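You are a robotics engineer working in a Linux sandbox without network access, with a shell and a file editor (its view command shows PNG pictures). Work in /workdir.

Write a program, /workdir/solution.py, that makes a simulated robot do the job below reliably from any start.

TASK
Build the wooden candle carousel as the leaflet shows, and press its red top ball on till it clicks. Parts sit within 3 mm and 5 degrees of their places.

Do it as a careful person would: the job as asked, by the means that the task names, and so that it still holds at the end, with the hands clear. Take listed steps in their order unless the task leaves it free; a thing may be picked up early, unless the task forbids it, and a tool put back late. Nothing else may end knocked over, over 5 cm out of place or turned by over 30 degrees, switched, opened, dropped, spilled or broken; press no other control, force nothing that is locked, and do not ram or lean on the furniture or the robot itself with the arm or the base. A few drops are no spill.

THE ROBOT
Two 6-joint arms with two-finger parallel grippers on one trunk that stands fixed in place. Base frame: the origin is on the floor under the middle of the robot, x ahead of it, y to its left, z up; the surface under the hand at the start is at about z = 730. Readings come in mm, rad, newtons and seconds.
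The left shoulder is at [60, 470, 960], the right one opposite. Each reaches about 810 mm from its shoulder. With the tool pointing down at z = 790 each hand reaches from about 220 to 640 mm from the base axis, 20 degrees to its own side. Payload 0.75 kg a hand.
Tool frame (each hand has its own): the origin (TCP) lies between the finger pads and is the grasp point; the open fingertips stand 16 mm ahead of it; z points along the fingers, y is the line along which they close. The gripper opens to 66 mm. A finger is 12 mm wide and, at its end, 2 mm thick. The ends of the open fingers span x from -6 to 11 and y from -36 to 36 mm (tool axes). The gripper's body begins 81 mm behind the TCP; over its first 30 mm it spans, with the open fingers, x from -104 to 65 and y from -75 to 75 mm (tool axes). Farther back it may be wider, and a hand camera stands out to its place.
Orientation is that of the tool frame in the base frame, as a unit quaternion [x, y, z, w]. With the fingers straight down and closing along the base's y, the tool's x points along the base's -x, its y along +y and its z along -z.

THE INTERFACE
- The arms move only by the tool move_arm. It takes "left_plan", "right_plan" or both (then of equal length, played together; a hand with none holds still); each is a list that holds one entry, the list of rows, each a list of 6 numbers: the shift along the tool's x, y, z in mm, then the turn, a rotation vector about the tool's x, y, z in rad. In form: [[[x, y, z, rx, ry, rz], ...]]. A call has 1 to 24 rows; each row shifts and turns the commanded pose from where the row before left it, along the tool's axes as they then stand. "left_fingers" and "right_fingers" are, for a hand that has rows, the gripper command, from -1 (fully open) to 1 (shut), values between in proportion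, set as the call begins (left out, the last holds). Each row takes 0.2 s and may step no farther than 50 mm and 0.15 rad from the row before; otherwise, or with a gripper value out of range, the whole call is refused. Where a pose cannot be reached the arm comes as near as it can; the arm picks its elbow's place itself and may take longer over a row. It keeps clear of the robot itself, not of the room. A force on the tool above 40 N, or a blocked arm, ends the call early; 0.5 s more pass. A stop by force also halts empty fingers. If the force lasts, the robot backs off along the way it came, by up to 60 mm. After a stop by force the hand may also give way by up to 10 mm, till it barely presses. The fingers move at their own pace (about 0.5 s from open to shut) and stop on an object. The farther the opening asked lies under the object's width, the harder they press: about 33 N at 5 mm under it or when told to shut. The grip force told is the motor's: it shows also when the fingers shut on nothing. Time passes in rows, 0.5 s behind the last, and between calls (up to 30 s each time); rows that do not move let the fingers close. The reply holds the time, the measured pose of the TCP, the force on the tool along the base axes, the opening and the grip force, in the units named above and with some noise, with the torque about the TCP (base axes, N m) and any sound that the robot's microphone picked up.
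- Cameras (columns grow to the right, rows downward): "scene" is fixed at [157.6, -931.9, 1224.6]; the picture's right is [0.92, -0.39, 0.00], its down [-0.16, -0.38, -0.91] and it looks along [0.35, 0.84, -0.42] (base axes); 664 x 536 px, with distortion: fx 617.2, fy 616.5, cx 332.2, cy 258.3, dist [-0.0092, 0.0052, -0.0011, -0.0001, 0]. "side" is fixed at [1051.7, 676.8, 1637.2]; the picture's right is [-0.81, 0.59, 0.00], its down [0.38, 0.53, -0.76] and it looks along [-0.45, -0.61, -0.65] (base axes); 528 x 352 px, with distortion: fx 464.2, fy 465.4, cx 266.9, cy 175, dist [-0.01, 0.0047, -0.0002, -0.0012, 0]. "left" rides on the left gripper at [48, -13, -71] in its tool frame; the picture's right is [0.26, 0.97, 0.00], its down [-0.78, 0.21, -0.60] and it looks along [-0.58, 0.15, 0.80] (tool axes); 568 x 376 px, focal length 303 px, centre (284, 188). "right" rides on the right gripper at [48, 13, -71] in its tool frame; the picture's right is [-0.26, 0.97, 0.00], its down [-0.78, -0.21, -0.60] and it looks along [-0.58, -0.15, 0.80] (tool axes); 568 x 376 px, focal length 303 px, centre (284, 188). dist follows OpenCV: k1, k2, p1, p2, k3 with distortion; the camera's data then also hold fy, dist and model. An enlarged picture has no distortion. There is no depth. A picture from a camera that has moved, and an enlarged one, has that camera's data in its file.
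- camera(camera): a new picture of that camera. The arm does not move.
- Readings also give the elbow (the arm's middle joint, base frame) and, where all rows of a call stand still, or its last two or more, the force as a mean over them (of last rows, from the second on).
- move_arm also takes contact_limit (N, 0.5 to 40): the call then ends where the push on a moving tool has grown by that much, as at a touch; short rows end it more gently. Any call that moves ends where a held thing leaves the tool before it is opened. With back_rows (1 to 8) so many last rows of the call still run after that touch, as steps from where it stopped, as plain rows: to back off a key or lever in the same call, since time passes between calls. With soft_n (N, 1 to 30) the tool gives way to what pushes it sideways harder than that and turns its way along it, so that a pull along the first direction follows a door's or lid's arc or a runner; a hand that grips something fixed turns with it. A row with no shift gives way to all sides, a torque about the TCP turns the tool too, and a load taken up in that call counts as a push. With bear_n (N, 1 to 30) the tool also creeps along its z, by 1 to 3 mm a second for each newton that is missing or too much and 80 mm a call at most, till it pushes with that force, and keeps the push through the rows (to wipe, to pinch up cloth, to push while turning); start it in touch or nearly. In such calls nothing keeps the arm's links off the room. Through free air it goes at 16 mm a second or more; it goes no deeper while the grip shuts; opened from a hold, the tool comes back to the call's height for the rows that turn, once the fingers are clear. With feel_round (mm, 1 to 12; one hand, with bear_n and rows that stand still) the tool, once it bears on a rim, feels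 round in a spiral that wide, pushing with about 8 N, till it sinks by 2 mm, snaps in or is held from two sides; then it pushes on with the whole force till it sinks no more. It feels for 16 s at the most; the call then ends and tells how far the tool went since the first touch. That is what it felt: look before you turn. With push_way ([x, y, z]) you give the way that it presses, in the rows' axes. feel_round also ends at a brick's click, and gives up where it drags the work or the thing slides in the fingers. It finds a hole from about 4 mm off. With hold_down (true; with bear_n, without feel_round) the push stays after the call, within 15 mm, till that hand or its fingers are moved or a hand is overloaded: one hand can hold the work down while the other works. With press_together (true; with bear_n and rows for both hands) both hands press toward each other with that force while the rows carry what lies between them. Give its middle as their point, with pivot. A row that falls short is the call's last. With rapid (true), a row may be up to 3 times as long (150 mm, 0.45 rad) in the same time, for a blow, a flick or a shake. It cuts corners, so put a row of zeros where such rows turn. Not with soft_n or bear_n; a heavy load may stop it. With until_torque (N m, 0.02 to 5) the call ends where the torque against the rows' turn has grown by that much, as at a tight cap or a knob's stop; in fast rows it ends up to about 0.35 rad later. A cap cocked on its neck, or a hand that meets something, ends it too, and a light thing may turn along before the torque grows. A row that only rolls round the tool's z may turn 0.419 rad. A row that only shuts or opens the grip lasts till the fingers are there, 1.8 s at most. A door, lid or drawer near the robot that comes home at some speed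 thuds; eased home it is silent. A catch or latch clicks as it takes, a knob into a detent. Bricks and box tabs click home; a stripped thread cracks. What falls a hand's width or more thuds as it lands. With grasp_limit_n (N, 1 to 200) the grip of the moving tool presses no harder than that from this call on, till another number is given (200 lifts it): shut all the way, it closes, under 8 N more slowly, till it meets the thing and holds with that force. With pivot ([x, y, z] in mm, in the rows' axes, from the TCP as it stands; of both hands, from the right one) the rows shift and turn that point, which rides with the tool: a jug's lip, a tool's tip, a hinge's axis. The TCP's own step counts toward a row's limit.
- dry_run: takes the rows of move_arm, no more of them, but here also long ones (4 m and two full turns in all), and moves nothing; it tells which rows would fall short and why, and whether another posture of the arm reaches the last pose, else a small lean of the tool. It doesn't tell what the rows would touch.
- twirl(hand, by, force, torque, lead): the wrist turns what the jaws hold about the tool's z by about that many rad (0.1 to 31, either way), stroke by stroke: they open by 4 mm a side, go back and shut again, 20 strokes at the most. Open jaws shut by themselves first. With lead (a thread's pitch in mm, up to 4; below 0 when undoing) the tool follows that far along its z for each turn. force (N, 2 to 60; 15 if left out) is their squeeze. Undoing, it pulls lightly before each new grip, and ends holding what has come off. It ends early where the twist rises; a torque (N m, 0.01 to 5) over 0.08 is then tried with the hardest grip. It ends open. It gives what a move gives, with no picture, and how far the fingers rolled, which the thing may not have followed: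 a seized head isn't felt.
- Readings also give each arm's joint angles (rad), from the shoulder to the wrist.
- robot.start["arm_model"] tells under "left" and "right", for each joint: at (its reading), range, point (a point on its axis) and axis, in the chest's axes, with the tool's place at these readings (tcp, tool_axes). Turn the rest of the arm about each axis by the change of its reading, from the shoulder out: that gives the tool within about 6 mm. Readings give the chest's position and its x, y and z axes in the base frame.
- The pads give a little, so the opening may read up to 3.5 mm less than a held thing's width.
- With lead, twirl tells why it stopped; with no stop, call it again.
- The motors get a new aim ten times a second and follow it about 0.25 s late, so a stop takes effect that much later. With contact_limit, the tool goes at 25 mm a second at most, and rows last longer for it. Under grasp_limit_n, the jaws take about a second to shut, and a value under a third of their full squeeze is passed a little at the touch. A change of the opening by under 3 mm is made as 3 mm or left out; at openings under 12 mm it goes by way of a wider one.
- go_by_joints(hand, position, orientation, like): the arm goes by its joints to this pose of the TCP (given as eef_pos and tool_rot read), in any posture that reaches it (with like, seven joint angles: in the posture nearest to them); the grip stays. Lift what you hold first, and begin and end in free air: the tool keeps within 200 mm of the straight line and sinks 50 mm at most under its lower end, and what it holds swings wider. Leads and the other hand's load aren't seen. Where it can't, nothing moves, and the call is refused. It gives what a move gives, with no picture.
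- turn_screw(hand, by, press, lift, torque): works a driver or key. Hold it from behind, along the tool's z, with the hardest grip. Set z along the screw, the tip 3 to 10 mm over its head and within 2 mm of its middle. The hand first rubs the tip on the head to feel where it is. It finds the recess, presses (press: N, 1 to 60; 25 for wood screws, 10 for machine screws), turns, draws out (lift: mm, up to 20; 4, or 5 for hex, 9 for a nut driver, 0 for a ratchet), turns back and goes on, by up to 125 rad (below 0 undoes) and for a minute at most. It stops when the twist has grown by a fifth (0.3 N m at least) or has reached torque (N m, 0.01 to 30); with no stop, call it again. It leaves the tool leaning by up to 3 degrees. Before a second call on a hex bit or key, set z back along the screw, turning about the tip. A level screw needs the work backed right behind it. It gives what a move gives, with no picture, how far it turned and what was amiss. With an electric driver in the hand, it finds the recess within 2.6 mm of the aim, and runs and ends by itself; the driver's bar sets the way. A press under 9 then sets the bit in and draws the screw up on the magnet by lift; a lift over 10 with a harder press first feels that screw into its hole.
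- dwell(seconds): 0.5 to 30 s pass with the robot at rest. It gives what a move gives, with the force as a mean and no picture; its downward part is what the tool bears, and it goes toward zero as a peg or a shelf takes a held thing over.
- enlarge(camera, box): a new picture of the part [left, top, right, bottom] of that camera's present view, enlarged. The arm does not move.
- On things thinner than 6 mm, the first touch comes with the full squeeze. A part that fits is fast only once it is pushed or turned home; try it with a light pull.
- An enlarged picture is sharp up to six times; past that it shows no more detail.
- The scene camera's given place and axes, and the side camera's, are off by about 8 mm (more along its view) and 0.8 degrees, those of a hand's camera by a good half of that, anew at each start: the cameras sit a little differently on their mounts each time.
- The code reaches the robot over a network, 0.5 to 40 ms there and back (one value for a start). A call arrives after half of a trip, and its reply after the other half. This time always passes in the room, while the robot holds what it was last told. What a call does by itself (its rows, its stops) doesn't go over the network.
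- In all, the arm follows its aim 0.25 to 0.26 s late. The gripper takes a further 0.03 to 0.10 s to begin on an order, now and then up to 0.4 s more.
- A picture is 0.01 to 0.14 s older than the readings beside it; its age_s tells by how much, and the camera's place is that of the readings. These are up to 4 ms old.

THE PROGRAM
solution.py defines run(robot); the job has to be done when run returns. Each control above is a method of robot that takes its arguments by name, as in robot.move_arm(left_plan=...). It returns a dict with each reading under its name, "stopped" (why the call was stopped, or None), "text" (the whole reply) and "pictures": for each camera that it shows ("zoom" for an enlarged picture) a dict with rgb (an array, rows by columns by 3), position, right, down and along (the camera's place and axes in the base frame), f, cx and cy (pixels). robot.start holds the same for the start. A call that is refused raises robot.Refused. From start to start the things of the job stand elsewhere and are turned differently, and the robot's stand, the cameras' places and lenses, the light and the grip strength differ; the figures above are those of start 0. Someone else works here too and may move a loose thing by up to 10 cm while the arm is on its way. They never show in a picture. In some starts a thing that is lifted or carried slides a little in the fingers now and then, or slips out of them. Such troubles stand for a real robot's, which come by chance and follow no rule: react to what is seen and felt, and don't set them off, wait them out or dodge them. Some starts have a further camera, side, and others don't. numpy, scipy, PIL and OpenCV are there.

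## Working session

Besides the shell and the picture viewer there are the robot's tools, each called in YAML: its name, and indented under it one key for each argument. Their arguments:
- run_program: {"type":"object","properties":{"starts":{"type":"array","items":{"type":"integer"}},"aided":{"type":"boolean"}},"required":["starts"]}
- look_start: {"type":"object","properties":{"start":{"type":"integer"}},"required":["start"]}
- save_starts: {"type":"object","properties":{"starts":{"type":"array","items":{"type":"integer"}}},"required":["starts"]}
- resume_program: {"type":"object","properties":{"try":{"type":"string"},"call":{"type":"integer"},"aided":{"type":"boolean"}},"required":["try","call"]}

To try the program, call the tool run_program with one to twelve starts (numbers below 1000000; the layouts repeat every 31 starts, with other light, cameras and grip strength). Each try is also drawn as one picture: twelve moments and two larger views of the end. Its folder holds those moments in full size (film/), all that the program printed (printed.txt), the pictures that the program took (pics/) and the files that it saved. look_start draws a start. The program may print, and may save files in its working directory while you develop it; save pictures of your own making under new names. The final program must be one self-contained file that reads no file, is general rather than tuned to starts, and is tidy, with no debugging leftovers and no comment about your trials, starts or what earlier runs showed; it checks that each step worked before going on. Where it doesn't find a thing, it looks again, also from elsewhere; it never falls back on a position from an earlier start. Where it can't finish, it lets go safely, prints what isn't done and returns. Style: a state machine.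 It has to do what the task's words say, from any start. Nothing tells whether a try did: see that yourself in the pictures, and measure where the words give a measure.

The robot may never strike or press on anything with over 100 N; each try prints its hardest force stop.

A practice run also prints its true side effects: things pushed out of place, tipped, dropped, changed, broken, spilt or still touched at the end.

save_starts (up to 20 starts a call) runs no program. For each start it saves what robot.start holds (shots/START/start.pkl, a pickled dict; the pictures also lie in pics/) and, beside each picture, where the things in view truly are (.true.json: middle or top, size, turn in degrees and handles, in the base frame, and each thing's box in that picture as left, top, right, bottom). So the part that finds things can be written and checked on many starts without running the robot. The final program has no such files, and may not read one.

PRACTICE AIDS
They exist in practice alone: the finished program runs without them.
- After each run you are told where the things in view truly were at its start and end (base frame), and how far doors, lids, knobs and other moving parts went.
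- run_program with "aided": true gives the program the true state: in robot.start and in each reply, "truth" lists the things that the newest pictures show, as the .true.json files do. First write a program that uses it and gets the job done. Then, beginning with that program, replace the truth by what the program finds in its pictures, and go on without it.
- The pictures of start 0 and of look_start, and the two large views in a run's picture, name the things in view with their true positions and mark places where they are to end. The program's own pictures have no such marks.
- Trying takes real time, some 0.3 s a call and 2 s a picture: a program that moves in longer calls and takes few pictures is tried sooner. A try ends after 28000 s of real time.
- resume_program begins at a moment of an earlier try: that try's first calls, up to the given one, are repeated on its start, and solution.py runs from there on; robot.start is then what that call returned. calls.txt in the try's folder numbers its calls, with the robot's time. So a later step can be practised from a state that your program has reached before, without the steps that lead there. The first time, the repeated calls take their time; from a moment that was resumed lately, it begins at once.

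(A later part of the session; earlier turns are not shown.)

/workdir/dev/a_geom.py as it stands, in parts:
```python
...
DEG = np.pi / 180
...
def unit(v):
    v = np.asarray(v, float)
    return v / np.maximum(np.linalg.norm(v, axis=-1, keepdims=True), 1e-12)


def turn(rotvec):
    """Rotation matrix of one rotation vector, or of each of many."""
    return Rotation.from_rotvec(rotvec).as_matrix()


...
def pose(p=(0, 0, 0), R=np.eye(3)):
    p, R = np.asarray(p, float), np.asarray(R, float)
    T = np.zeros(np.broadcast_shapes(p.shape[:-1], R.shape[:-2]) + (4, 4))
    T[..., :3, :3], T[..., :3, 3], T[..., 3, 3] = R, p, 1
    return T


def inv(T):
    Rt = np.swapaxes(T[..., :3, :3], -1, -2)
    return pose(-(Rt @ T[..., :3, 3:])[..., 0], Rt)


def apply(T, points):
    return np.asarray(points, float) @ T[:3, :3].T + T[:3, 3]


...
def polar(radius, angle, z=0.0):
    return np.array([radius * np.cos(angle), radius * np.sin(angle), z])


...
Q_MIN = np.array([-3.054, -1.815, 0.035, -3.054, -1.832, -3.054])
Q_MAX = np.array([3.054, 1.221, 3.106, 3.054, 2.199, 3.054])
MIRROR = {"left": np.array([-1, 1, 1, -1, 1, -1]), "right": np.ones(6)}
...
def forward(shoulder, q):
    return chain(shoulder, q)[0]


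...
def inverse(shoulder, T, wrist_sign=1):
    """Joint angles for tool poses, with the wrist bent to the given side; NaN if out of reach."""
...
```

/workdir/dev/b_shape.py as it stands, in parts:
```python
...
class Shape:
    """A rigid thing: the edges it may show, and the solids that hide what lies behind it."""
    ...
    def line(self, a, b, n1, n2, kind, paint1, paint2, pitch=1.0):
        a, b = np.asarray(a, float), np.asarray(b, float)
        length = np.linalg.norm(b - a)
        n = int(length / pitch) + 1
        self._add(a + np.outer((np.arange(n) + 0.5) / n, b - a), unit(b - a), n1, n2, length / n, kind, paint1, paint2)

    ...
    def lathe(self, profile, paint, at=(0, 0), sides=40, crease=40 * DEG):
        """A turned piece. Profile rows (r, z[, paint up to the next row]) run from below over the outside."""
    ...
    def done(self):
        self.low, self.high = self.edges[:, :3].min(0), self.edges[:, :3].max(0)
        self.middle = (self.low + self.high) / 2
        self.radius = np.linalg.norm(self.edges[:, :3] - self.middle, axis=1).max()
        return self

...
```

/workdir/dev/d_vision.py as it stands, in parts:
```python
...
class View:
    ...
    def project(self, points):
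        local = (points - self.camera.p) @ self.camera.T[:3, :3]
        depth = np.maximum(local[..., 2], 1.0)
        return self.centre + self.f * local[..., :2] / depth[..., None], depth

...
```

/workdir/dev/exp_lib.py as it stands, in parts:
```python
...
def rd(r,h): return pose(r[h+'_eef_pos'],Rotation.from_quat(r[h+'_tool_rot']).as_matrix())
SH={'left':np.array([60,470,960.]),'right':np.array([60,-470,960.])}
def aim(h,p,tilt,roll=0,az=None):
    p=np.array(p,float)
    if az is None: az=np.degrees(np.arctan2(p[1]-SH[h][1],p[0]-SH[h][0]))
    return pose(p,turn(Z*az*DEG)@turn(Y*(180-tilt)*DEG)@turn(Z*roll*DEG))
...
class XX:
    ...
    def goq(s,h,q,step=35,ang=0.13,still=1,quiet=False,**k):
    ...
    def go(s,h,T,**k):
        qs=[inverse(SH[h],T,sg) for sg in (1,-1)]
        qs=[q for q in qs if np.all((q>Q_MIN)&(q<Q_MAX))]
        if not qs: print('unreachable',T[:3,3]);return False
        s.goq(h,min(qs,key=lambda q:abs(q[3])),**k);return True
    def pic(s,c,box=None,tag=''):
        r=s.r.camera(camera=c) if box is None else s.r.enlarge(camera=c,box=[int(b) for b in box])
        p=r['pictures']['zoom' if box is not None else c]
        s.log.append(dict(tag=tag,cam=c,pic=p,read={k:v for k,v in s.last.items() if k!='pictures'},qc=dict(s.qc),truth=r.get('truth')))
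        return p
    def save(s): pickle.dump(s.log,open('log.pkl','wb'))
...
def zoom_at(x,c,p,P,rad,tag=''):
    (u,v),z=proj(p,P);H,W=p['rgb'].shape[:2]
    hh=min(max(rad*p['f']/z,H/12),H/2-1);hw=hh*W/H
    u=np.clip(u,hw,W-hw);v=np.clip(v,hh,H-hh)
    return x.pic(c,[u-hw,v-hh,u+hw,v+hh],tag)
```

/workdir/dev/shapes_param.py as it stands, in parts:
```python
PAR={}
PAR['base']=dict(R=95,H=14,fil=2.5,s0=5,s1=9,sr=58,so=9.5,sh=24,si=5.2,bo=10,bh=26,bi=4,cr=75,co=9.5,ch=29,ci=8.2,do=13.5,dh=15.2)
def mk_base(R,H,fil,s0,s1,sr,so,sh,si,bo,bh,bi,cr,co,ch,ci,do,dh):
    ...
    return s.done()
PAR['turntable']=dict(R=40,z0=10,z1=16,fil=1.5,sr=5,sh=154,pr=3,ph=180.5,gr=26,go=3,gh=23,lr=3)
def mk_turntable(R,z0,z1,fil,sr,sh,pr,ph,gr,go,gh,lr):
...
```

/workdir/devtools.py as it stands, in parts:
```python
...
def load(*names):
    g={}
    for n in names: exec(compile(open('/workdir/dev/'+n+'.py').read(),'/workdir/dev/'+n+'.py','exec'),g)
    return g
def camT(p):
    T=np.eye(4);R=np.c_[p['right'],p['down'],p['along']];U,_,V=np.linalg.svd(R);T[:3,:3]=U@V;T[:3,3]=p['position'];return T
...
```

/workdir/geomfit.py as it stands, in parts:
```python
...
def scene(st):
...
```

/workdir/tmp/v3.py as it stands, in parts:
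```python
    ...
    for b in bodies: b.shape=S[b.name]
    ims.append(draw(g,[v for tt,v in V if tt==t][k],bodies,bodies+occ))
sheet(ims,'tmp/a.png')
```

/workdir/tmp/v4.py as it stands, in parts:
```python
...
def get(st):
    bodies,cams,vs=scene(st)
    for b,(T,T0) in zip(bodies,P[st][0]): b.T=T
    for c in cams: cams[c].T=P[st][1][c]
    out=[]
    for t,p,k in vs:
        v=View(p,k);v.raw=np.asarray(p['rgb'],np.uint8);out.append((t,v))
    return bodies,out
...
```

View /workdir/tmp/a.png

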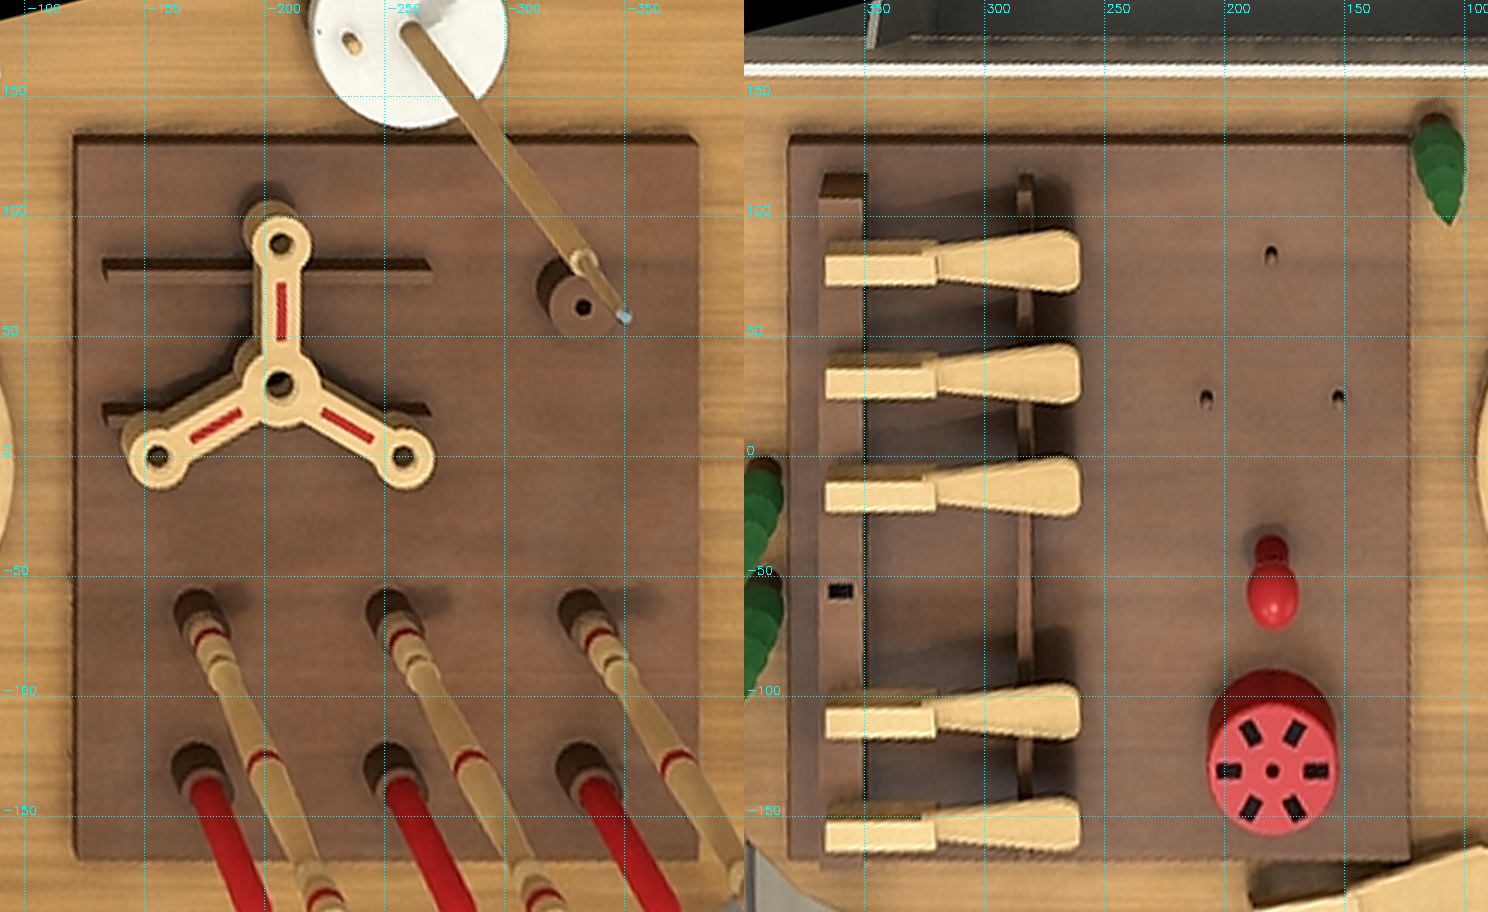

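```bash
cd /workdir
cat > tmp/v6.py <<'EOF'
from geomfit import *
sys.path.insert(0,'tmp')
from v4 import get,rect
bodies,V=get(14);B=bodies[0]
v=[v for t,v in V if t=='base'][1]
s=3
im=cv2.resize(v.raw[...,::-1],None,fx=s,fy=s,interpolation=cv2.INTER_CUBIC)
def ticks(c,r,zs,side=0):
    c=apply(B.T,c);d=unit((v.camera.p-c)*[1,1,0]);d=turn(Z*side)@d
    for z in zs:
        u=(v.project(c+d*r+Z*z)[0]+.5)*s-.5;u=u.astype(int)
        cv2.line(im,(u[0]-(8 if z%5==0 else 3),u[1]),(u[0]+3,u[1]),(255,255,0),1)
        if z%5==0: cv2.putText(im,str(z),(u[0]+5,u[1]+4),0,0.45,(255,255,0),1)
for a in THIRDS:
    ticks(polar(58,a),10,range(10,31));ticks(polar(75,a+np.pi),9.75,range(10,31));ticks(polar(75,a+np.pi),14.5,range(10,19),0.6)
ticks(0*Z,12,range(10,31));ticks(0*Z,95,range(0,17));ticks(0*Z,95,range(0,17),np.pi/2*0.95*-1);ticks(0*Z,95,range(0,17),np.pi/2*0.95)
cv2.imwrite('tmp/a.png',im[100:1420,150:1750])
EOF
./py tmp/v6.py
```

```text
(no output)
```

View /workdir/tmp/a.png

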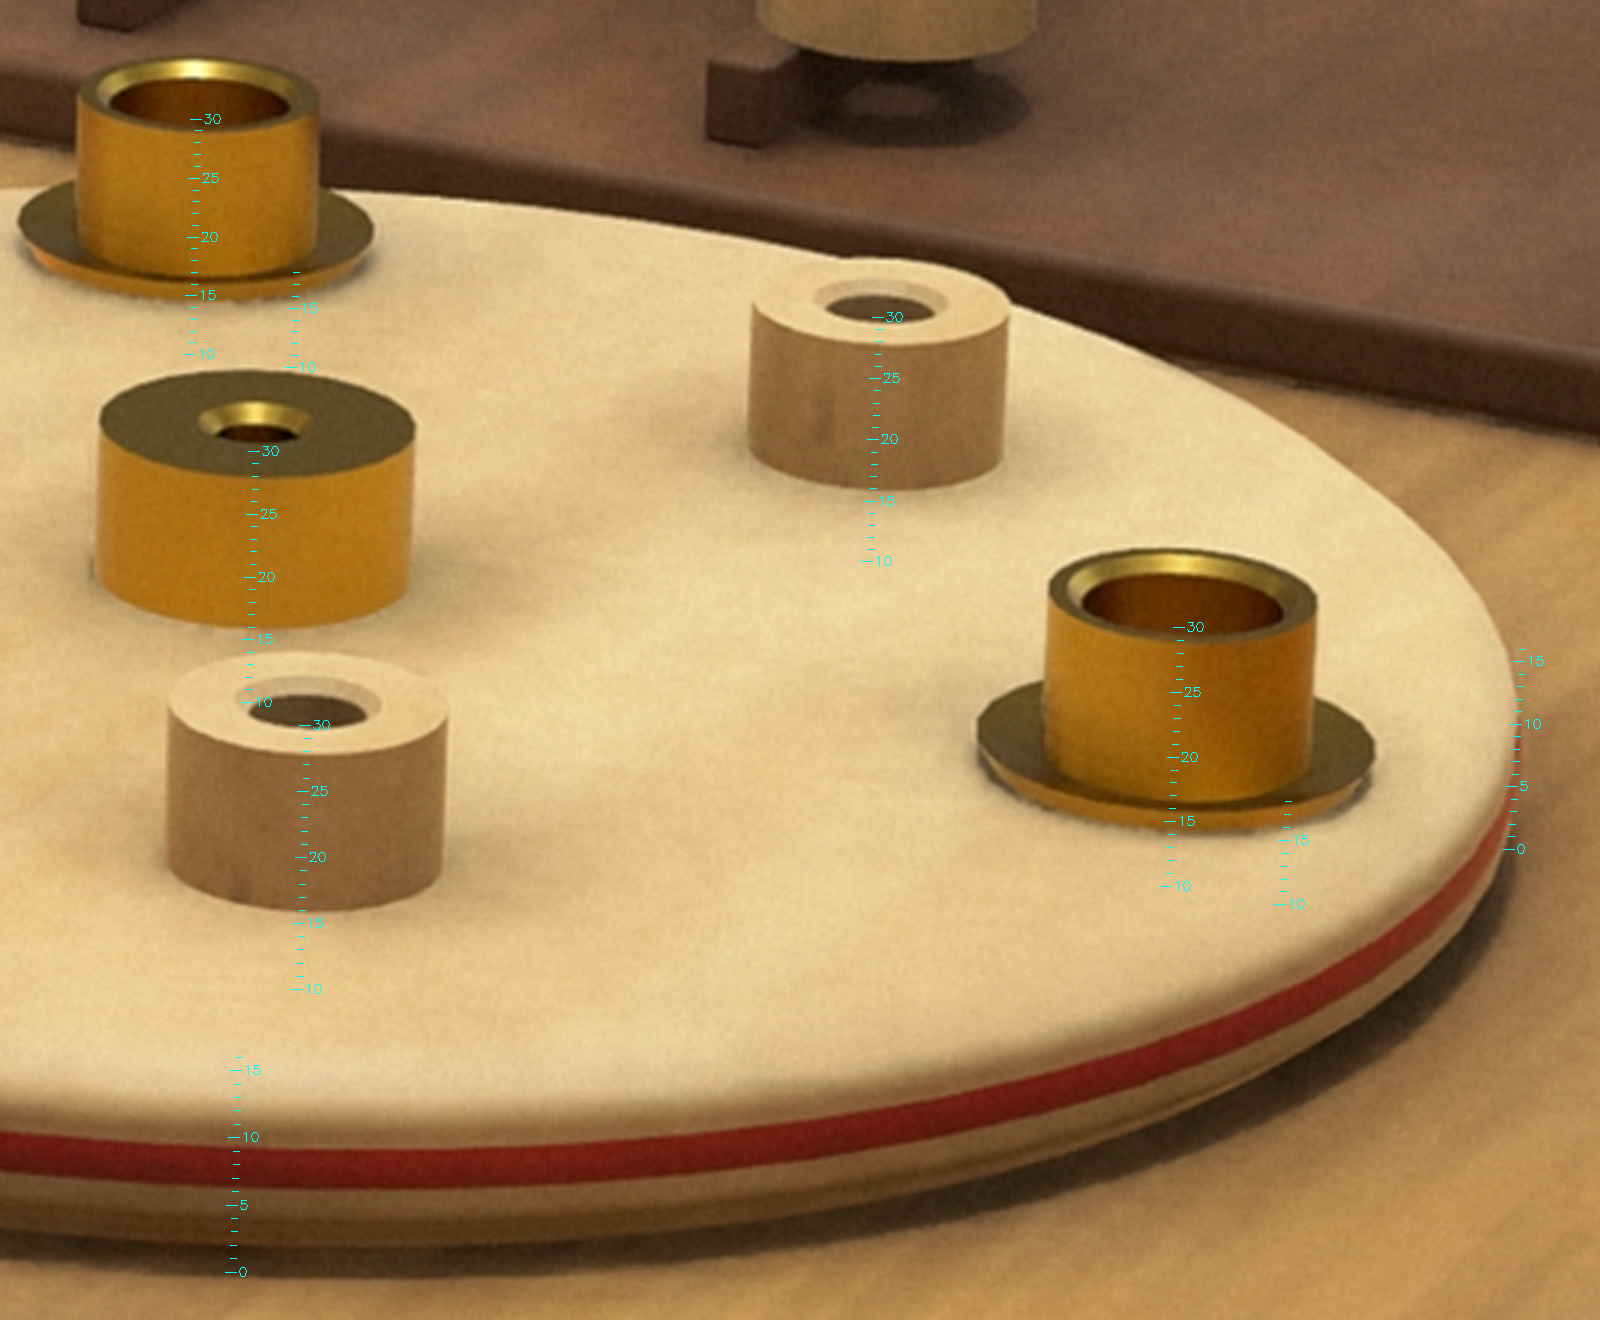

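```bash
cd /workdir && python3 - <<'EOF'
import re
s=open('dev/shapes_param.py').read()
a=s.index("PAR['base']");b=s.index("PAR['turntable']")
s=s[:a]+'''PAR['base']=dict(R=95,H=16,fil=6,lo=5,s0=6.3,s1=9.2,sr=58,so=10,sh=28,si=5.2,sj=4.2,bo=12,bh=28,bi=4.3,bj=3.2,cr=75,co=9.8,ch=29,ci=8.6,cj=7.3,do=14.5,dh=17.7,dl=12.5)
def mk_base(R,H,fil,lo,s0,s1,sr,so,sh,si,sj,bo,bh,bi,bj,cr,co,ch,ci,cj,do,dh,dl):
    s=Shape().lathe([(0,0)]+arc(R-lo,lo,lo,-90,0)+[(R,s0,RED),(R,s1)]+arc(R-fil,H-fil,fil,0,90)+[(0,H)],WOOD,sides=200)
    s.lathe([(bo+1,H),(bo,H),(bo,bh),(bi,bh),(bj,bh-bi+bj),(bj,bh-5)],BRASS)
    for a in THIRDS:
        s.lathe([(so+1,H,ANY),(so,H),(so,sh),(si,sh),(sj,sh-si+sj,ANY),(sj,sh-5)],WOOD,polar(sr,a))
        s.lathe([(dl,H),(do,dh),(co,dh),(co,ch),(ci,ch),(cj,ch-ci+cj),(cj,ch-5)],BRASS,polar(cr,a+np.pi))
    return s.done()
'''+s[b:]
open('dev/shapes_param.py','w').write(s)
EOF
sed -i "s/ims.append(draw(g,\[v for tt,v in V if tt==t\]\[k\],bodies,bodies+occ))/ims.append(draw(g,[v for tt,v in V if tt==t][k],bodies,bodies+occ))/; s/for si,t,k in \[.*\]:/for si,t,k in [(1,'base',1),(0,'base',0)]:/; s/sheet(ims,'tmp\/a.png')/sheet(ims,'tmp\/a.png',2)/" tmp/v3.py && time ./py tmp/v3.py "[3,2,2]" | head -12
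```

```text
0 3 0.30496450862965796 9139.369494768274
1 2 0.2340089172835673 8626.10940171274
2 2 0.2313188116284756 8716.403604377088
base R=95.00 H=15.97 fil=6.58 lo=6.39 s0=6.43 s1=9.43 sr=58.00 so=9.92 sh=28.00 si=5.15 sj=4.20? bo=11.87 bh=27.98 bi=4.39 bj=3.20? cr=74.99 co=9.73 ch=29.00 ci=8.33 cj=7.30? do=14.44 dh=17.79 dl=11.75?
turntable R=39.87 z0=10.21? z1=17.81? fil=1.53? sr=5.00 sh=153.78? pr=2.82 ph=180.50 gr=26.00 go=2.95 gh=24.95? lr=3.00?
candle R=6.94 h0=61.84? h1=69.79? r1=2.02 wr=0.50? H=70.00?
tree tr=7.82 z0=11.12 r0=11.02 z1=23.55 r1=10.12 z2=34.57 r2=8.18 z3=45.51 r3=5.41 n1=7.65 n2=5.45 n3=3.27 H=59.07? b0=0.56
hub R=27.00 H=18.00 c=1.08 hr=2.91 x0=12.59 x1=22.99 w=3.20
ball R=10.87 zc=21.44 nr=7.07 nh=10.93?
frame R=58.01 ro=11.99 co=15.98 w=7.82 H=10.00 hi=5.64 ci=7.15 p0=18.92? p1=43.10? pw=2.06
vane x0=-6.26? x1=33.83? w=6.09 H=9.45 px=4.00? py=2.60? pd=11.00? b0=32.74? w0=8.03 b1=96.56? w1=19.18 cr=8.08 t=1.07 bz=4.76 pitch=26.73?
post gr=4.01 z0=9.57 R=7.07 b0=14.50 b1=17.55 z1=21.93 n1=5.13 zn=24.94 zb=29.11 rb=6.82 zs=33.21 rs=5.10 zm=72.00? rm=7.14 m0=70.48 rq=6.40 H=144.00
real	0m14.237s
user	0m13.568s
sys	0m0.640s
```

```bash
cd /workdir && cat dev/t5.py && cat > tmp/v7.py <<'EOF'
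from devtools import *
g=load('a_geom','b_shape','c_parts','d_vision','exp_lib');globals().update(g)
L=pickle.load(open('runs/006_start0/log.pkl','rb'))
for i,l in enumerate(L):
    p=l['pic'];T=rd(l['read'],'right');C=inv(T)@camT(p)
    print(i,l['tag'],l['cam'],round(p['f']),'cam in tool',C[:3,3].round(0),l['read']['right_width'])
EOF
./py tmp/v7.py
```

```text
def run(robot):
    np.set_printoptions(suppress=True,linewidth=200)
    x=XX(robot);rng=np.random.default_rng(0);L=[]
    h='right'
    x.go(h,aim(h,[520,-170,860],15),quiet=True)
    q=x.qc[h].copy()
    for i in range(5): x.goq(h,q,still=1,quiet=True);L.append((q.copy(),x.q,x.last))
    d=np.array([1,1,1,0,1,0])*0.001
    for sg,n in [(1,25),(-1,40)]:
        for i in range(n):
            q=q+sg*d*[1,1.5,-1,0,1,0];x.goq(h,q,still=1,quiet=True);L.append((q.copy(),x.q,x.last))
    for i in range(50):
        q=q+rng.normal(size=6)*[0.003,0.012,0.005,0.005,0.005,0.005];x.goq(h,q,still=1,quiet=True);L.append((q.copy(),x.q,x.last))
    pickle.dump(L,open('walk.pkl','wb'))
0 grip scene 1151 cam in tool [ 618.   -2. -289.] 65.9
1 grip scene 3275 cam in tool [ 618.   -2. -289.] 65.9
2 own right 303 cam in tool [ 47.  12. -71.] 65.9
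3 grip scene 1151 cam in tool [   0. -618. -288.] 65.9
4 grip scene 3275 cam in tool [   0. -618. -288.] 65.9
5 own right 303 cam in tool [ 48.  14. -71.] 65.9
6 grip scene 1151 cam in tool [-618.   -2. -288.] 65.9
7 grip scene 3275 cam in tool [-618.   -2. -288.] 65.9
8 own right 303 cam in tool [ 49.  13. -71.] 65.9
9 grip scene 1151 cam in tool [ 618.   -2. -291.] 17.3
10 grip scene 3275 cam in tool [ 618.   -2. -291.] 17.3
11 own right 303 cam in tool [ 47.  12. -71.] 17.3
12 grip scene 1151 cam in tool [ 422. -453. -288.] 17.3
13 grip scene 3275 cam in tool [ 422. -453. -288.] 17.3
14 own right 303 cam in tool [ 47.  13. -72.] 17.3
```

```bash
cd /workdir && cat > dev/t7.py <<'EOF'
CAM={'right':(48,13,-71),'left':(48,-13,-71)}
def run(robot):
    np.set_printoptions(suppress=True,linewidth=200)
    x=XX(robot);rng=np.random.default_rng(0)
    tr=robot.start['truth'];pickle.dump(tr,open('truth.pkl','wb'));B=np.array([t for t in tr if t['name']=='carousel base'][0]['centre'])
    park={'right':np.array([0.0,-0.7,1.9,0,1.5,0]),'left':np.array([0.0,-0.7,1.9,0,1.5,0])}
    for h in SH: x.goq(h,park[h],quiet=True)
    for c in('scene','side'):
        if c in robot.start['pictures']:
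            p=robot.start['pictures'][c];zoom_at(x,c,p,B,110,'base');zoom_at(x,c,p,B+[0,250,0],200,'tray');zoom_at(x,c,p,B+[0,-250,30],200,'tray')
    box=np.array([[a,b,c] for a in(-104,65) for b in(-75,75) for c in(-81,-130)]+[[0,36,16],[0,-36,16]])
    def safe(h,q):
        P=forward(SH[h],np.linspace(x.qc[h],q,25));W=np.einsum('nij,kj->nki',P[:,:3,:3],box)+P[:,None,:3,3]
        low=np.where(W[...,0]>B[0]+130,1020,np.where(W[...,1]<B[1]-100,945,850))
        return (W[...,2]>low).all() and W[...,0].min()>200
    for h in SH:
        n=0
        for _ in range(20000):
            tilt=rng.uniform(0,85);az=rng.uniform(-180,180);roll=rng.uniform(-180,180)
            T=aim(h,[0,0,0],tilt,roll,az);R=T[:3,:3];look=R@[-0.58,-0.15 if h=='right' else 0.15,0.8]
            if look[2]>-0.4: continue
            eye=B-look*rng.uniform(220,380)+rng.normal(size=3)*15
            T=pose(eye-R@CAM[h],R)
            for sg in(1,-1):
                q=inverse(SH[h],T,sg)
                if np.all((q>Q_MIN+.1)&(q<Q_MAX-.1)) and abs(q[3])<2.0 and abs(q[4])>0.25 and q[2]>0.45 and safe(h,q): break
            else: continue
            x.goq(h,q,quiet=True,step=45,ang=0.145);x.pic(h,tag='cal');n+=1
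            if n==24: break
        x.goq(h,park[h],quiet=True)
    if B[0]==535 and B[1]==-150:
        h='right';p=robot.start['pictures']['scene'];P=np.array([420,-330,1000.]);d=unit(p['position']-P);zz=unit(-Z+d*d[2]);yy=np.cross(zz,d)
        R0=np.c_[d,yy,zz];P=P+[0,30,-40]
        for roll,f in((0,-1),(0,0.6),(90,0.6),(45,0.6),(-90,0.6)):
            T=pose(P,R0@turn(Z*roll*DEG))
            if x.go(h,T,right_fingers=f,still=4,quiet=True):
                zoom_at(x,'scene',p,apply(T,[0,0,-110]),160,'grip');zoom_at(x,'scene',p,apply(T,[0,0,-35]),65,'grip');x.pic(h,tag='own')
    x.save()
EOF
cat dev/a_geom.py dev/exp_lib.py dev/t7.py > solution.py
```

```text
(no output)
```

run_program:
  starts: [0,14,15,19]
  aided: true

```text
start 0: the program ran to its end; ended at 32 s after 30 calls; force stops 0; side effects: none; picture: runs/009_start0/film.png
truly, at the start (base frame, mm): carousel base middle [535.0, -150.0, 744.0], turned -90.0 degrees; carousel turntable middle [607.0, -468.0, 829.0], turned -90.0 degrees; little fir tree middle [560.0, 57.0, 767.0], turned -90.0 degrees; turned post middle [471.0, -314.0, 811.0], turned -90.0 degrees; small red candle middle [406.0, -314.0, 773.0], turned -90.0 degrees; little fir tree middle [560.0, 2.0, 767.0], turned -90.0 degrees; turned post middle [471.0, -394.0, 811.0], turned -90.0 degrees; small red candle middle [406.0, -394.0, 773.0], turned -90.0 degrees; little fir tree middle [663.0, 241.0, 759.0], turned -114.0 degrees; turned post middle [472.0, -474.0, 811.0], turned -90.0 degrees; small red candle middle [407.0, -474.0, 773.0], turned -90.0 degrees; three-armed top frame middle [593.0, -341.0, 751.0], turned -90.0 degrees; vane hub middle [388.0, 18.0, 747.0], turned 85.0 degrees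; wooden vane middle [354.0, 141.0, 738.0], turned -96.0 degrees; wooden vane middle [446.0, 160.0, 756.0], turned -90.0 degrees; wooden vane middle [492.0, 160.0, 756.0], turned -90.0 degrees
truly, at the end (base frame, mm): carousel base middle [535.0, -150.0, 744.0], turned -90.0 degrees; carousel turntable middle [607.0, -468.0, 829.0], turned -90.0 degrees; little fir tree middle [560.0, 57.0, 767.0], turned -90.0 degrees; turned post middle [471.0, -314.0, 811.0], turned -90.0 degrees; small red candle middle [406.0, -314.0, 773.0], turned -90.0 degrees; little fir tree middle [560.0, 2.0, 767.0], turned -90.0 degrees; turned post middle [471.0, -394.0, 811.0], turned -90.0 degrees; small red candle middle [406.0, -394.0, 773.0], turned -90.0 degrees; little fir tree middle [663.0, 241.0, 759.0], turned -114.0 degrees; turned post middle [472.0, -474.0, 811.0], turned -90.0 degrees; small red candle middle [407.0, -474.0, 773.0], turned -90.0 degrees; three-armed top frame middle [593.0, -341.0, 751.0], turned -90.0 degrees; vane hub middle [388.0, 18.0, 747.0], turned 85.0 degrees; wooden vane middle [354.0, 141.0, 738.0], turned -96.0 degrees; wooden vane middle [446.0, 160.0, 756.0], turned -90.0 degrees; wooden vane middle [492.0, 160.0, 756.0], turned -90.0 degrees

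start 14: the program ran to its end; ended at 15 s after 10 calls; force stops 0; side effects: none; picture: runs/009_start14/film.png
truly, at the start (base frame, mm): carousel base middle [485.0, 0.0, 744.0], turned -90.0 degrees; carousel turntable middle [667.0, -257.0, 820.0], turned -174.0 degrees; little fir tree middle [424.0, 393.0, 759.0], turned 158.0 degrees; turned post middle [420.0, -172.0, 811.0], turned -90.0 degrees; small red candle middle [355.0, -172.0, 773.0], turned -90.0 degrees; little fir tree middle [471.0, 393.0, 759.0], turned -82.0 degrees; turned post middle [420.0, -252.0, 811.0], turned -90.0 degrees; small red candle middle [355.0, -252.0, 773.0], turned -90.0 degrees; little fir tree middle [615.0, 111.0, 759.0], turned 88.0 degrees; turned post middle [420.0, -332.0, 811.0], turned -90.0 degrees; small red candle middle [355.0, -332.0, 773.0], turned -90.0 degrees; three-armed top frame middle [542.0, -200.0, 751.0], turned -90.0 degrees; vane hub middle [370.0, 180.0, 747.0], turned -90.0 degrees; wooden vane middle [350.0, 310.0, 756.0], turned -90.0 degrees; wooden vane middle [396.0, 310.0, 756.0], turned -90.0 degrees; wooden vane middle [300.0, 138.0, 737.0], turned -88.0 degrees
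truly, at the end (base frame, mm): carousel base middle [485.0, 0.0, 744.0], turned -90.0 degrees; carousel turntable middle [667.0, -257.0, 820.0], turned -174.0 degrees; little fir tree middle [424.0, 393.0, 759.0], turned 158.0 degrees; turned post middle [420.0, -172.0, 811.0], turned -90.0 degrees; small red candle middle [355.0, -172.0, 773.0], turned -90.0 degrees; little fir tree middle [471.0, 393.0, 759.0], turned -82.0 degrees; turned post middle [420.0, -252.0, 811.0], turned -90.0 degrees; small red candle middle [355.0, -252.0, 773.0], turned -90.0 degrees; little fir tree middle [615.0, 111.0, 759.0], turned 88.0 degrees; turned post middle [420.0, -332.0, 811.0], turned -90.0 degrees; small red candle middle [355.0, -332.0, 773.0], turned -90.0 degrees; three-armed top frame middle [542.0, -200.0, 751.0], turned -90.0 degrees; vane hub middle [370.0, 180.0, 747.0], turned -90.0 degrees; wooden vane middle [350.0, 310.0, 756.0], turned -90.0 degrees; wooden vane middle [396.0, 310.0, 756.0], turned -90.0 degrees; wooden vane middle [300.0, 138.0, 737.0], turned -88.0 degrees

start 15: the program ran to its end; ended at 15 s after 10 calls; force stops 0; side effects: none; picture: runs/009_start15/film.png
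truly, at the start (base frame, mm): carousel base middle [485.0, -100.0, 744.0], turned -90.0 degrees; carousel turntable middle [613.0, -422.0, 828.0], turned -168.0 degrees; little fir tree middle [523.0, 104.0, 767.0], turned -90.0 degrees; turned post middle [420.0, -272.0, 811.0], turned -90.0 degrees; small red candle middle [355.0, -272.0, 773.0], turned -90.0 degrees; little fir tree middle [523.0, 49.0, 767.0], turned -90.0 degrees; turned post middle [420.0, -352.0, 811.0], turned -90.0 degrees; small red candle middle [355.0, -352.0, 773.0], turned -90.0 degrees; little fir tree middle [583.0, 78.0, 767.0], turned -90.0 degrees; turned post middle [420.0, -432.0, 811.0], turned -90.0 degrees; small red candle middle [355.0, -432.0, 773.0], turned -90.0 degrees; three-armed top frame middle [542.0, -300.0, 751.0], turned -90.0 degrees; vane hub middle [318.0, 48.0, 745.0], turned 34.0 degrees; wooden vane middle [319.0, 176.0, 740.0], turned 109.0 degrees; wooden vane middle [408.0, 207.0, 756.0], turned -90.0 degrees; wooden vane middle [454.0, 207.0, 756.0], turned -90.0 degrees
truly, at the end (base frame, mm): carousel base middle [485.0, -100.0, 744.0], turned -90.0 degrees; carousel turntable middle [613.0, -422.0, 828.0], turned -168.0 degrees; little fir tree middle [523.0, 104.0, 767.0], turned -90.0 degrees; turned post middle [420.0, -272.0, 811.0], turned -90.0 degrees; small red candle middle [355.0, -272.0, 773.0], turned -90.0 degrees; little fir tree middle [523.0, 49.0, 767.0], turned -90.0 degrees; turned post middle [420.0, -352.0, 811.0], turned -90.0 degrees; small red candle middle [355.0, -352.0, 773.0], turned -90.0 degrees; little fir tree middle [583.0, 78.0, 767.0], turned -90.0 degrees; turned post middle [420.0, -432.0, 811.0],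 turned -90.0 degrees; small red candle middle [355.0, -432.0, 773.0], turned -90.0 degrees; three-armed top frame middle [542.0, -300.0, 751.0], turned -90.0 degrees; vane hub middle [318.0, 48.0, 745.0], turned 34.0 degrees; wooden vane middle [319.0, 176.0, 740.0], turned 109.0 degrees; wooden vane middle [408.0, 207.0, 756.0], turned -90.0 degrees; wooden vane middle [454.0, 207.0, 756.0], turned -90.0 degrees

start 19: the program ran to its end; ended at 15 s after 10 calls; force stops 0; side effects: none; picture: runs/009_start19/film.png
truly, at the start (base frame, mm): carousel base middle [535.0, -100.0, 744.0], turned -90.0 degrees; carousel turntable middle [605.0, -427.0, 829.0], turned -90.0 degrees; little fir tree middle [379.0, 210.0, 767.0], turned -72.0 degrees; turned post middle [470.0, -272.0, 811.0], turned -90.0 degrees; small red candle middle [405.0, -272.0, 773.0], turned -90.0 degrees; little fir tree middle [560.0, 52.0, 767.0], turned -90.0 degrees; turned post middle [470.0, -352.0, 811.0], turned -90.0 degrees; small red candle middle [405.0, -352.0, 773.0], turned -90.0 degrees; little fir tree middle [620.0, 80.0, 767.0], turned -90.0 degrees; turned post middle [470.0, -432.0, 811.0], turned -90.0 degrees; small red candle middle [405.0, -432.0, 773.0], turned -90.0 degrees; three-armed top frame middle [592.0, -300.0, 751.0], turned -90.0 degrees; vane hub middle [385.0, 71.0, 747.0], turned -155.0 degrees; wooden vane middle [385.0, 305.0, 738.0], turned -169.0 degrees; wooden vane middle [541.0, 306.0, 738.0], turned -14.0 degrees; wooden vane middle [492.0, 210.0, 756.0], turned -90.0 degrees
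truly, at the end (base frame, mm): carousel base middle [535.0, -100.0, 744.0], turned -90.0 degrees; carousel turntable middle [605.0, -427.0, 829.0], turned -90.0 degrees; little fir tree middle [379.0, 210.0, 767.0], turned -72.0 degrees; turned post middle [470.0, -272.0, 811.0], turned -90.0 degrees; small red candle middle [405.0, -272.0, 773.0], turned -90.0 degrees; little fir tree middle [560.0, 52.0, 767.0], turned -90.0 degrees; turned post middle [470.0, -352.0, 811.0], turned -90.0 degrees; small red candle middle [405.0, -352.0, 773.0], turned -90.0 degrees; little fir tree middle [620.0, 80.0, 767.0], turned -90.0 degrees; turned post middle [470.0, -432.0, 811.0], turned -90.0 degrees; small red candle middle [405.0, -432.0, 773.0], turned -90.0 degrees; three-armed top frame middle [592.0, -300.0, 751.0], turned -90.0 degrees; vane hub middle [385.0, 71.0, 747.0], turned -155.0 degrees; wooden vane middle [385.0, 305.0, 738.0], turned -169.0 degrees; wooden vane middle [541.0, 306.0, 738.0], turned -14.0 degrees; wooden vane middle [492.0, 210.0, 756.0], turned -90.0 degrees
```

```bash
cd /workdir && cat > mock0.py <<'EOF'
"""kinematic mock: ./py mock0.py START  (runs solution.py without the simulator)"""
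from devtools import *
import json
g=load('a_geom');globals().update(g)
SH={'left':np.array([60,470,960.]),'right':np.array([60,-470,960.])}
class Mock:
    class Refused(Exception): pass
    def __init__(s,st):
        s.start=pickle.load(open(f'/workdir/shots/{st}/start.pkl','rb'));s.start['truth']=json.load(open(glob.glob(f'/workdir/shots/{st}/pics/*scene.true.json')[0]))['things']
        s.q={h:np.delete(s.start[h+'_joint angles'],2)*MIRROR[h] for h in SH};s.t=0;s.n=0;s.pics=0
    def read(s):
        r={'time_s':s.t,'text':'','stopped':None}
        for h in SH:
            T=forward(SH[h],s.q[h]);r.update({h+'_eef_pos':T[:3,3],h+'_tool_rot':Rotation.from_matrix(T[:3,:3]).as_quat(),h+'_joint angles':np.insert(s.q[h]*MIRROR[h],2,0),h+'_width':66,h+'_wrist_force':np.zeros(3)})
        return r
    def move_arm(s,**k):
        s.n+=1;s.t+=0.5
        for h in SH:
            for row in k.get(h+'_plan',[[]])[0]:
                s.t+=0.2;T=forward(SH[h],s.q[h])@pose(row[:3],turn(row[3:]))
                s.q[h]=min((inverse(SH[h],T,sg) for sg in(1,-1)),key=lambda q:abs(q-s.q[h]).sum())
        return s.read()
    def camera(s,camera): s.pics+=1;return {'pictures':{camera:s.start['pictures'][camera]}}
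    def enlarge(s,camera,box): s.pics+=1;return {'pictures':{'zoom':s.start['pictures'][camera]}}
if __name__=='__main__':
    m=Mock(int(sys.argv[1]));G={};exec(open('/workdir/solution.py').read(),G);os.makedirs('/tmp/mock',exist_ok=True);os.chdir('/tmp/mock');t=time.time();G['run'](m);print('moves',m.n,'pics',m.pics,'sim',m.t,'cpu',time.time()-t)
EOF
sed -i 's/W\[...,0\].min()>200/np.where(W[...,0]<200,W[...,2],1e3).min()>900/; s/if B\[0\]==535 and B\[1\]==-150:/if 0:/' dev/t7.py
cat dev/a_geom.py dev/exp_lib.py dev/t7.py > solution.py; ./py mock0.py 0; ./py mock0.py 14;  ./py mock0.py 15
cat > tmp/v7.py <<'EOF'
from devtools import *
g=load('a_geom','b_shape','c_parts','d_vision','exp_lib');globals().update(g)
L=pickle.load(open('runs/009_start0/log.pkl','rb'))
for i,l in enumerate(L):
    p=l['pic'];T=rd(l['read'],'right');C=inv(T)@camT(p)
    print(i,l['tag'],l['cam'],round(p['f']),'cam in tool',C[:3,3].round(0),l['read']['right_width'])
EOF
./py tmp/v7.py
```

```text
EXTRA ['']
EXTRA ['']
EXTRA ['']
EXTRA ['']
EXTRA ['']
EXTRA ['']
EXTRA ['']
EXTRA ['']
EXTRA ['']
EXTRA ['']
EXTRA ['']
EXTRA ['']
EXTRA ['']
EXTRA ['']
EXTRA ['']
EXTRA ['']
EXTRA ['']
EXTRA ['']
EXTRA ['']
EXTRA ['']
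EXTRA ['']
EXTRA ['']
EXTRA ['']
EXTRA ['']
EXTRA ['']
EXTRA ['']
EXTRA ['']
EXTRA ['']
EXTRA ['']
EXTRA ['']
EXTRA ['']
EXTRA ['']
EXTRA ['']
EXTRA ['']
EXTRA ['']
EXTRA ['']
EXTRA ['']
EXTRA ['']
EXTRA ['']
EXTRA ['']
EXTRA ['']
EXTRA ['']
EXTRA ['']
EXTRA ['']
EXTRA ['']
EXTRA ['']
EXTRA ['']
EXTRA ['']
EXTRA ['']
EXTRA ['']
EXTRA ['']
EXTRA ['']
EXTRA ['']
EXTRA ['']
EXTRA ['']
EXTRA ['']
EXTRA ['']
EXTRA ['']
EXTRA ['']
EXTRA ['']
EXTRA ['']
EXTRA ['']
moves 62 pics 54 sim 205.79999999999737 cpu 0.5649411678314209
EXTRA ['']
EXTRA ['']
EXTRA ['']
EXTRA ['']
EXTRA ['']
EXTRA ['']
EXTRA ['']
EXTRA ['']
EXTRA ['']
EXTRA ['']
EXTRA ['']
EXTRA ['']
EXTRA ['']
EXTRA ['']
EXTRA ['']
EXTRA ['']
EXTRA ['']
EXTRA ['']
EXTRA ['']
EXTRA ['']
EXTRA ['']
EXTRA ['']
EXTRA ['']
EXTRA ['']
EXTRA ['']
EXTRA ['']
EXTRA ['']
EXTRA ['']
EXTRA ['']
EXTRA ['']
EXTRA ['']
EXTRA ['']
EXTRA ['']
EXTRA ['']
EXTRA ['']
EXTRA ['']
EXTRA ['']
EXTRA ['']
EXTRA ['']
EXTRA ['']
EXTRA ['']
EXTRA ['']
EXTRA ['']
EXTRA ['']
EXTRA ['']
EXTRA ['']
EXTRA ['']
EXTRA ['']
EXTRA ['']
EXTRA ['']
EXTRA ['']
EXTRA ['']
EXTRA ['']
EXTRA ['']
EXTRA ['']
EXTRA ['']
EXTRA ['']
EXTRA ['']
EXTRA ['']
moves 59 pics 54 sim 176.2999999999988 cpu 0.43068647384643555
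EXTRA ['']
EXTRA ['']
EXTRA ['']
EXTRA ['']
EXTRA ['']
EXTRA ['']
EXTRA ['']
EXTRA ['']
EXTRA ['']
EXTRA ['']
EXTRA ['']
EXTRA ['']
EXTRA ['']
EXTRA ['']
EXTRA ['']
EXTRA ['']
EXTRA ['']
EXTRA ['']
EXTRA ['']
EXTRA ['']
EXTRA ['']
EXTRA ['']
EXTRA ['']
EXTRA ['']
EXTRA ['']
EXTRA ['']
EXTRA ['']
EXTRA ['']
EXTRA ['']
EXTRA ['']
EXTRA ['']
EXTRA ['']
EXTRA ['']
EXTRA ['']
EXTRA ['']
EXTRA ['']
EXTRA ['']
EXTRA ['']
EXTRA ['']
EXTRA ['']
EXTRA ['']
EXTRA ['']
EXTRA ['']
EXTRA ['']
EXTRA ['']
EXTRA ['']
EXTRA ['']
EXTRA ['']
EXTRA ['']
EXTRA ['']
EXTRA ['']
EXTRA ['']
EXTRA ['']
EXTRA ['']
EXTRA ['']
EXTRA ['']
EXTRA ['']
EXTRA ['']
EXTRA ['']
EXTRA ['']
moves 60 pics 54 sim 190.59999999999806 cpu 0.4640464782714844
0 base scene 2409 cam in tool [  74. -459. -119.] 65.9
1 tray scene 1604 cam in tool [  74. -459. -119.] 65.9
2 tray scene 1022 cam in tool [  74. -459. -119.] 65.9
3 base side 2112 cam in tool [-897. 1158.  -91.] 65.9
4 tray side 1023 cam in tool [-897. 1158.  -91.] 65.9
5 tray side 1283 cam in tool [-897. 1158.  -91.] 65.9
6 grip scene 1204 cam in tool [731. -18. -31.] 65.9
7 grip scene 3006 cam in tool [731. -18. -31.] 65.9
8 own right 303 cam in tool [ 47.  12. -71.] 65.9
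9 grip scene 1204 cam in tool [731. -14. -32.] 12.7
10 grip scene 3006 cam in tool [731. -14. -32.] 12.7
11 own right 303 cam in tool [ 47.  12. -71.] 12.7
12 grip scene 1204 cam in tool [  -7. -732.  -35.] 12.7
13 grip scene 3006 cam in tool [  -7. -732.  -35.] 12.7
14 own right 303 cam in tool [ 48.  14. -72.] 12.7
15 grip scene 1204 cam in tool [ 506. -529.  -34.] 12.7
16 grip scene 3006 cam in tool [ 506. -529.  -34.] 12.7
17 own right 303 cam in tool [ 47.  13. -72.] 12.7
18 grip scene 1204 cam in tool [ 19. 732. -31.] 12.7
19 grip scene 3006 cam in tool [ 19. 732. -31.] 12.7
20 own right 303 cam in tool [ 48.  12. -72.] 12.7
```

run_program:
  starts: [0,14,15]
  aided: true

```text
start 0: the program ran to its end; ended at 208 s after 116 calls; force stops 0; side effects: none; picture: runs/010_start0/film.png
truly, at the start (base frame, mm): carousel base middle [535.0, -150.0, 744.0], turned -90.0 degrees; carousel turntable middle [607.0, -468.0, 829.0], turned -90.0 degrees; little fir tree middle [560.0, 57.0, 767.0], turned -90.0 degrees; turned post middle [471.0, -314.0, 811.0], turned -90.0 degrees; small red candle middle [406.0, -314.0, 773.0], turned -90.0 degrees; little fir tree middle [560.0, 2.0, 767.0], turned -90.0 degrees; turned post middle [471.0, -394.0, 811.0], turned -90.0 degrees; small red candle middle [406.0, -394.0, 773.0], turned -90.0 degrees; little fir tree middle [663.0, 241.0, 759.0], turned -114.0 degrees; turned post middle [472.0, -474.0, 811.0], turned -90.0 degrees; small red candle middle [407.0, -474.0, 773.0], turned -90.0 degrees; three-armed top frame middle [593.0, -341.0, 751.0], turned -90.0 degrees; vane hub middle [388.0, 18.0, 747.0], turned 85.0 degrees; wooden vane middle [354.0, 141.0, 738.0], turned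 -96.0 degrees; wooden vane middle [446.0, 160.0, 756.0], turned -90.0 degrees; wooden vane middle [492.0, 160.0, 756.0], turned -90.0 degrees
truly, at the end (base frame, mm): carousel base middle [535.0, -150.0, 744.0], turned -90.0 degrees; carousel turntable middle [607.0, -468.0, 829.0], turned -90.0 degrees; little fir tree middle [560.0, 57.0, 767.0], turned -90.0 degrees; turned post middle [471.0, -314.0, 811.0], turned -90.0 degrees; small red candle middle [406.0, -314.0, 773.0], turned -90.0 degrees; little fir tree middle [560.0, 2.0, 767.0], turned -90.0 degrees; turned post middle [471.0, -394.0, 811.0], turned -90.0 degrees; small red candle middle [406.0, -394.0, 773.0], turned -90.0 degrees; little fir tree middle [663.0, 241.0, 759.0], turned -114.0 degrees; turned post middle [472.0, -474.0, 811.0], turned -90.0 degrees; small red candle middle [407.0, -474.0, 773.0], turned -90.0 degrees; three-armed top frame middle [593.0, -341.0, 751.0], turned -90.0 degrees; vane hub middle [388.0, 18.0, 747.0], turned 85.0 degrees; wooden vane middle [354.0, 141.0, 738.0], turned -96.0 degrees; wooden vane middle [446.0, 160.0, 756.0], turned -90.0 degrees; wooden vane middle [492.0, 160.0, 756.0], turned -90.0 degrees

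start 14: the program ran to its end; ended at 179 s after 113 calls; force stops 0; side effects: none; picture: runs/010_start14/film.png
truly, at the start (base frame, mm): carousel base middle [485.0, 0.0, 744.0], turned -90.0 degrees; carousel turntable middle [667.0, -257.0, 820.0], turned -174.0 degrees; little fir tree middle [424.0, 393.0, 759.0], turned 158.0 degrees; turned post middle [420.0, -172.0, 811.0], turned -90.0 degrees; small red candle middle [355.0, -172.0, 773.0], turned -90.0 degrees; little fir tree middle [471.0, 393.0, 759.0], turned -82.0 degrees; turned post middle [420.0, -252.0, 811.0], turned -90.0 degrees; small red candle middle [355.0, -252.0, 773.0], turned -90.0 degrees; little fir tree middle [615.0, 111.0, 759.0], turned 88.0 degrees; turned post middle [420.0, -332.0, 811.0], turned -90.0 degrees; small red candle middle [355.0, -332.0, 773.0], turned -90.0 degrees; three-armed top frame middle [542.0, -200.0, 751.0], turned -90.0 degrees; vane hub middle [370.0, 180.0, 747.0], turned -90.0 degrees; wooden vane middle [350.0, 310.0, 756.0], turned -90.0 degrees; wooden vane middle [396.0, 310.0, 756.0], turned -90.0 degrees; wooden vane middle [300.0, 138.0, 737.0], turned -88.0 degrees
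truly, at the end (base frame, mm): carousel base middle [485.0, 0.0, 744.0], turned -90.0 degrees; carousel turntable middle [667.0, -257.0, 820.0], turned -174.0 degrees; little fir tree middle [424.0, 393.0, 759.0], turned 158.0 degrees; turned post middle [420.0, -172.0, 811.0], turned -90.0 degrees; small red candle middle [355.0, -172.0, 773.0], turned -90.0 degrees; little fir tree middle [471.0, 393.0, 759.0], turned -82.0 degrees; turned post middle [420.0, -252.0, 811.0], turned -90.0 degrees; small red candle middle [355.0, -252.0, 773.0], turned -90.0 degrees; little fir tree middle [615.0, 111.0, 759.0], turned 88.0 degrees; turned post middle [420.0, -332.0, 811.0], turned -90.0 degrees; small red candle middle [355.0, -332.0, 773.0], turned -90.0 degrees; three-armed top frame middle [542.0, -200.0, 751.0], turned -90.0 degrees; vane hub middle [370.0, 180.0, 747.0], turned -90.0 degrees; wooden vane middle [350.0, 310.0, 756.0], turned -90.0 degrees; wooden vane middle [396.0, 310.0, 756.0], turned -90.0 degrees; wooden vane middle [300.0, 138.0, 737.0], turned -88.0 degrees

start 15: the program ran to its end; ended at 193 s after 114 calls; force stops 0; side effects: none; picture: runs/010_start15/film.png
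truly, at the start (base frame, mm): carousel base middle [485.0, -100.0, 744.0], turned -90.0 degrees; carousel turntable middle [613.0, -422.0, 828.0], turned -168.0 degrees; little fir tree middle [523.0, 104.0, 767.0], turned -90.0 degrees; turned post middle [420.0, -272.0, 811.0], turned -90.0 degrees; small red candle middle [355.0, -272.0, 773.0], turned -90.0 degrees; little fir tree middle [523.0, 49.0, 767.0], turned -90.0 degrees; turned post middle [420.0, -352.0, 811.0], turned -90.0 degrees; small red candle middle [355.0, -352.0, 773.0], turned -90.0 degrees; little fir tree middle [583.0, 78.0, 767.0], turned -90.0 degrees; turned post middle [420.0, -432.0, 811.0], turned -90.0 degrees; small red candle middle [355.0, -432.0, 773.0], turned -90.0 degrees; three-armed top frame middle [542.0, -300.0, 751.0], turned -90.0 degrees; vane hub middle [318.0, 48.0, 745.0], turned 34.0 degrees; wooden vane middle [319.0, 176.0, 740.0], turned 109.0 degrees; wooden vane middle [408.0, 207.0, 756.0], turned -90.0 degrees; wooden vane middle [454.0, 207.0, 756.0], turned -90.0 degrees
truly, at the end (base frame, mm): carousel base middle [485.0, -100.0, 744.0], turned -90.0 degrees; carousel turntable middle [613.0, -422.0, 828.0], turned -168.0 degrees; little fir tree middle [523.0, 104.0, 767.0], turned -90.0 degrees; turned post middle [420.0, -272.0, 811.0], turned -90.0 degrees; small red candle middle [355.0, -272.0, 773.0], turned -90.0 degrees; little fir tree middle [523.0, 49.0, 767.0], turned -90.0 degrees; turned post middle [420.0, -352.0, 811.0], turned -90.0 degrees; small red candle middle [355.0, -352.0, 773.0], turned -90.0 degrees; little fir tree middle [583.0, 78.0, 767.0], turned -90.0 degrees; turned post middle [420.0, -432.0, 811.0],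 turned -90.0 degrees; small red candle middle [355.0, -432.0, 773.0], turned -90.0 degrees; three-armed top frame middle [542.0, -300.0, 751.0], turned -90.0 degrees; vane hub middle [318.0, 48.0, 745.0], turned 34.0 degrees; wooden vane middle [319.0, 176.0, 740.0], turned 109.0 degrees; wooden vane middle [408.0, 207.0, 756.0], turned -90.0 degrees; wooden vane middle [454.0, 207.0, 756.0], turned -90.0 degrees
EXTRA ["right hand out of reach, approached as far as the arm can: row 15 (row 15: the arm can't take that pose from this posture; short by 4.0 mm and 0.017 rad)"]
```

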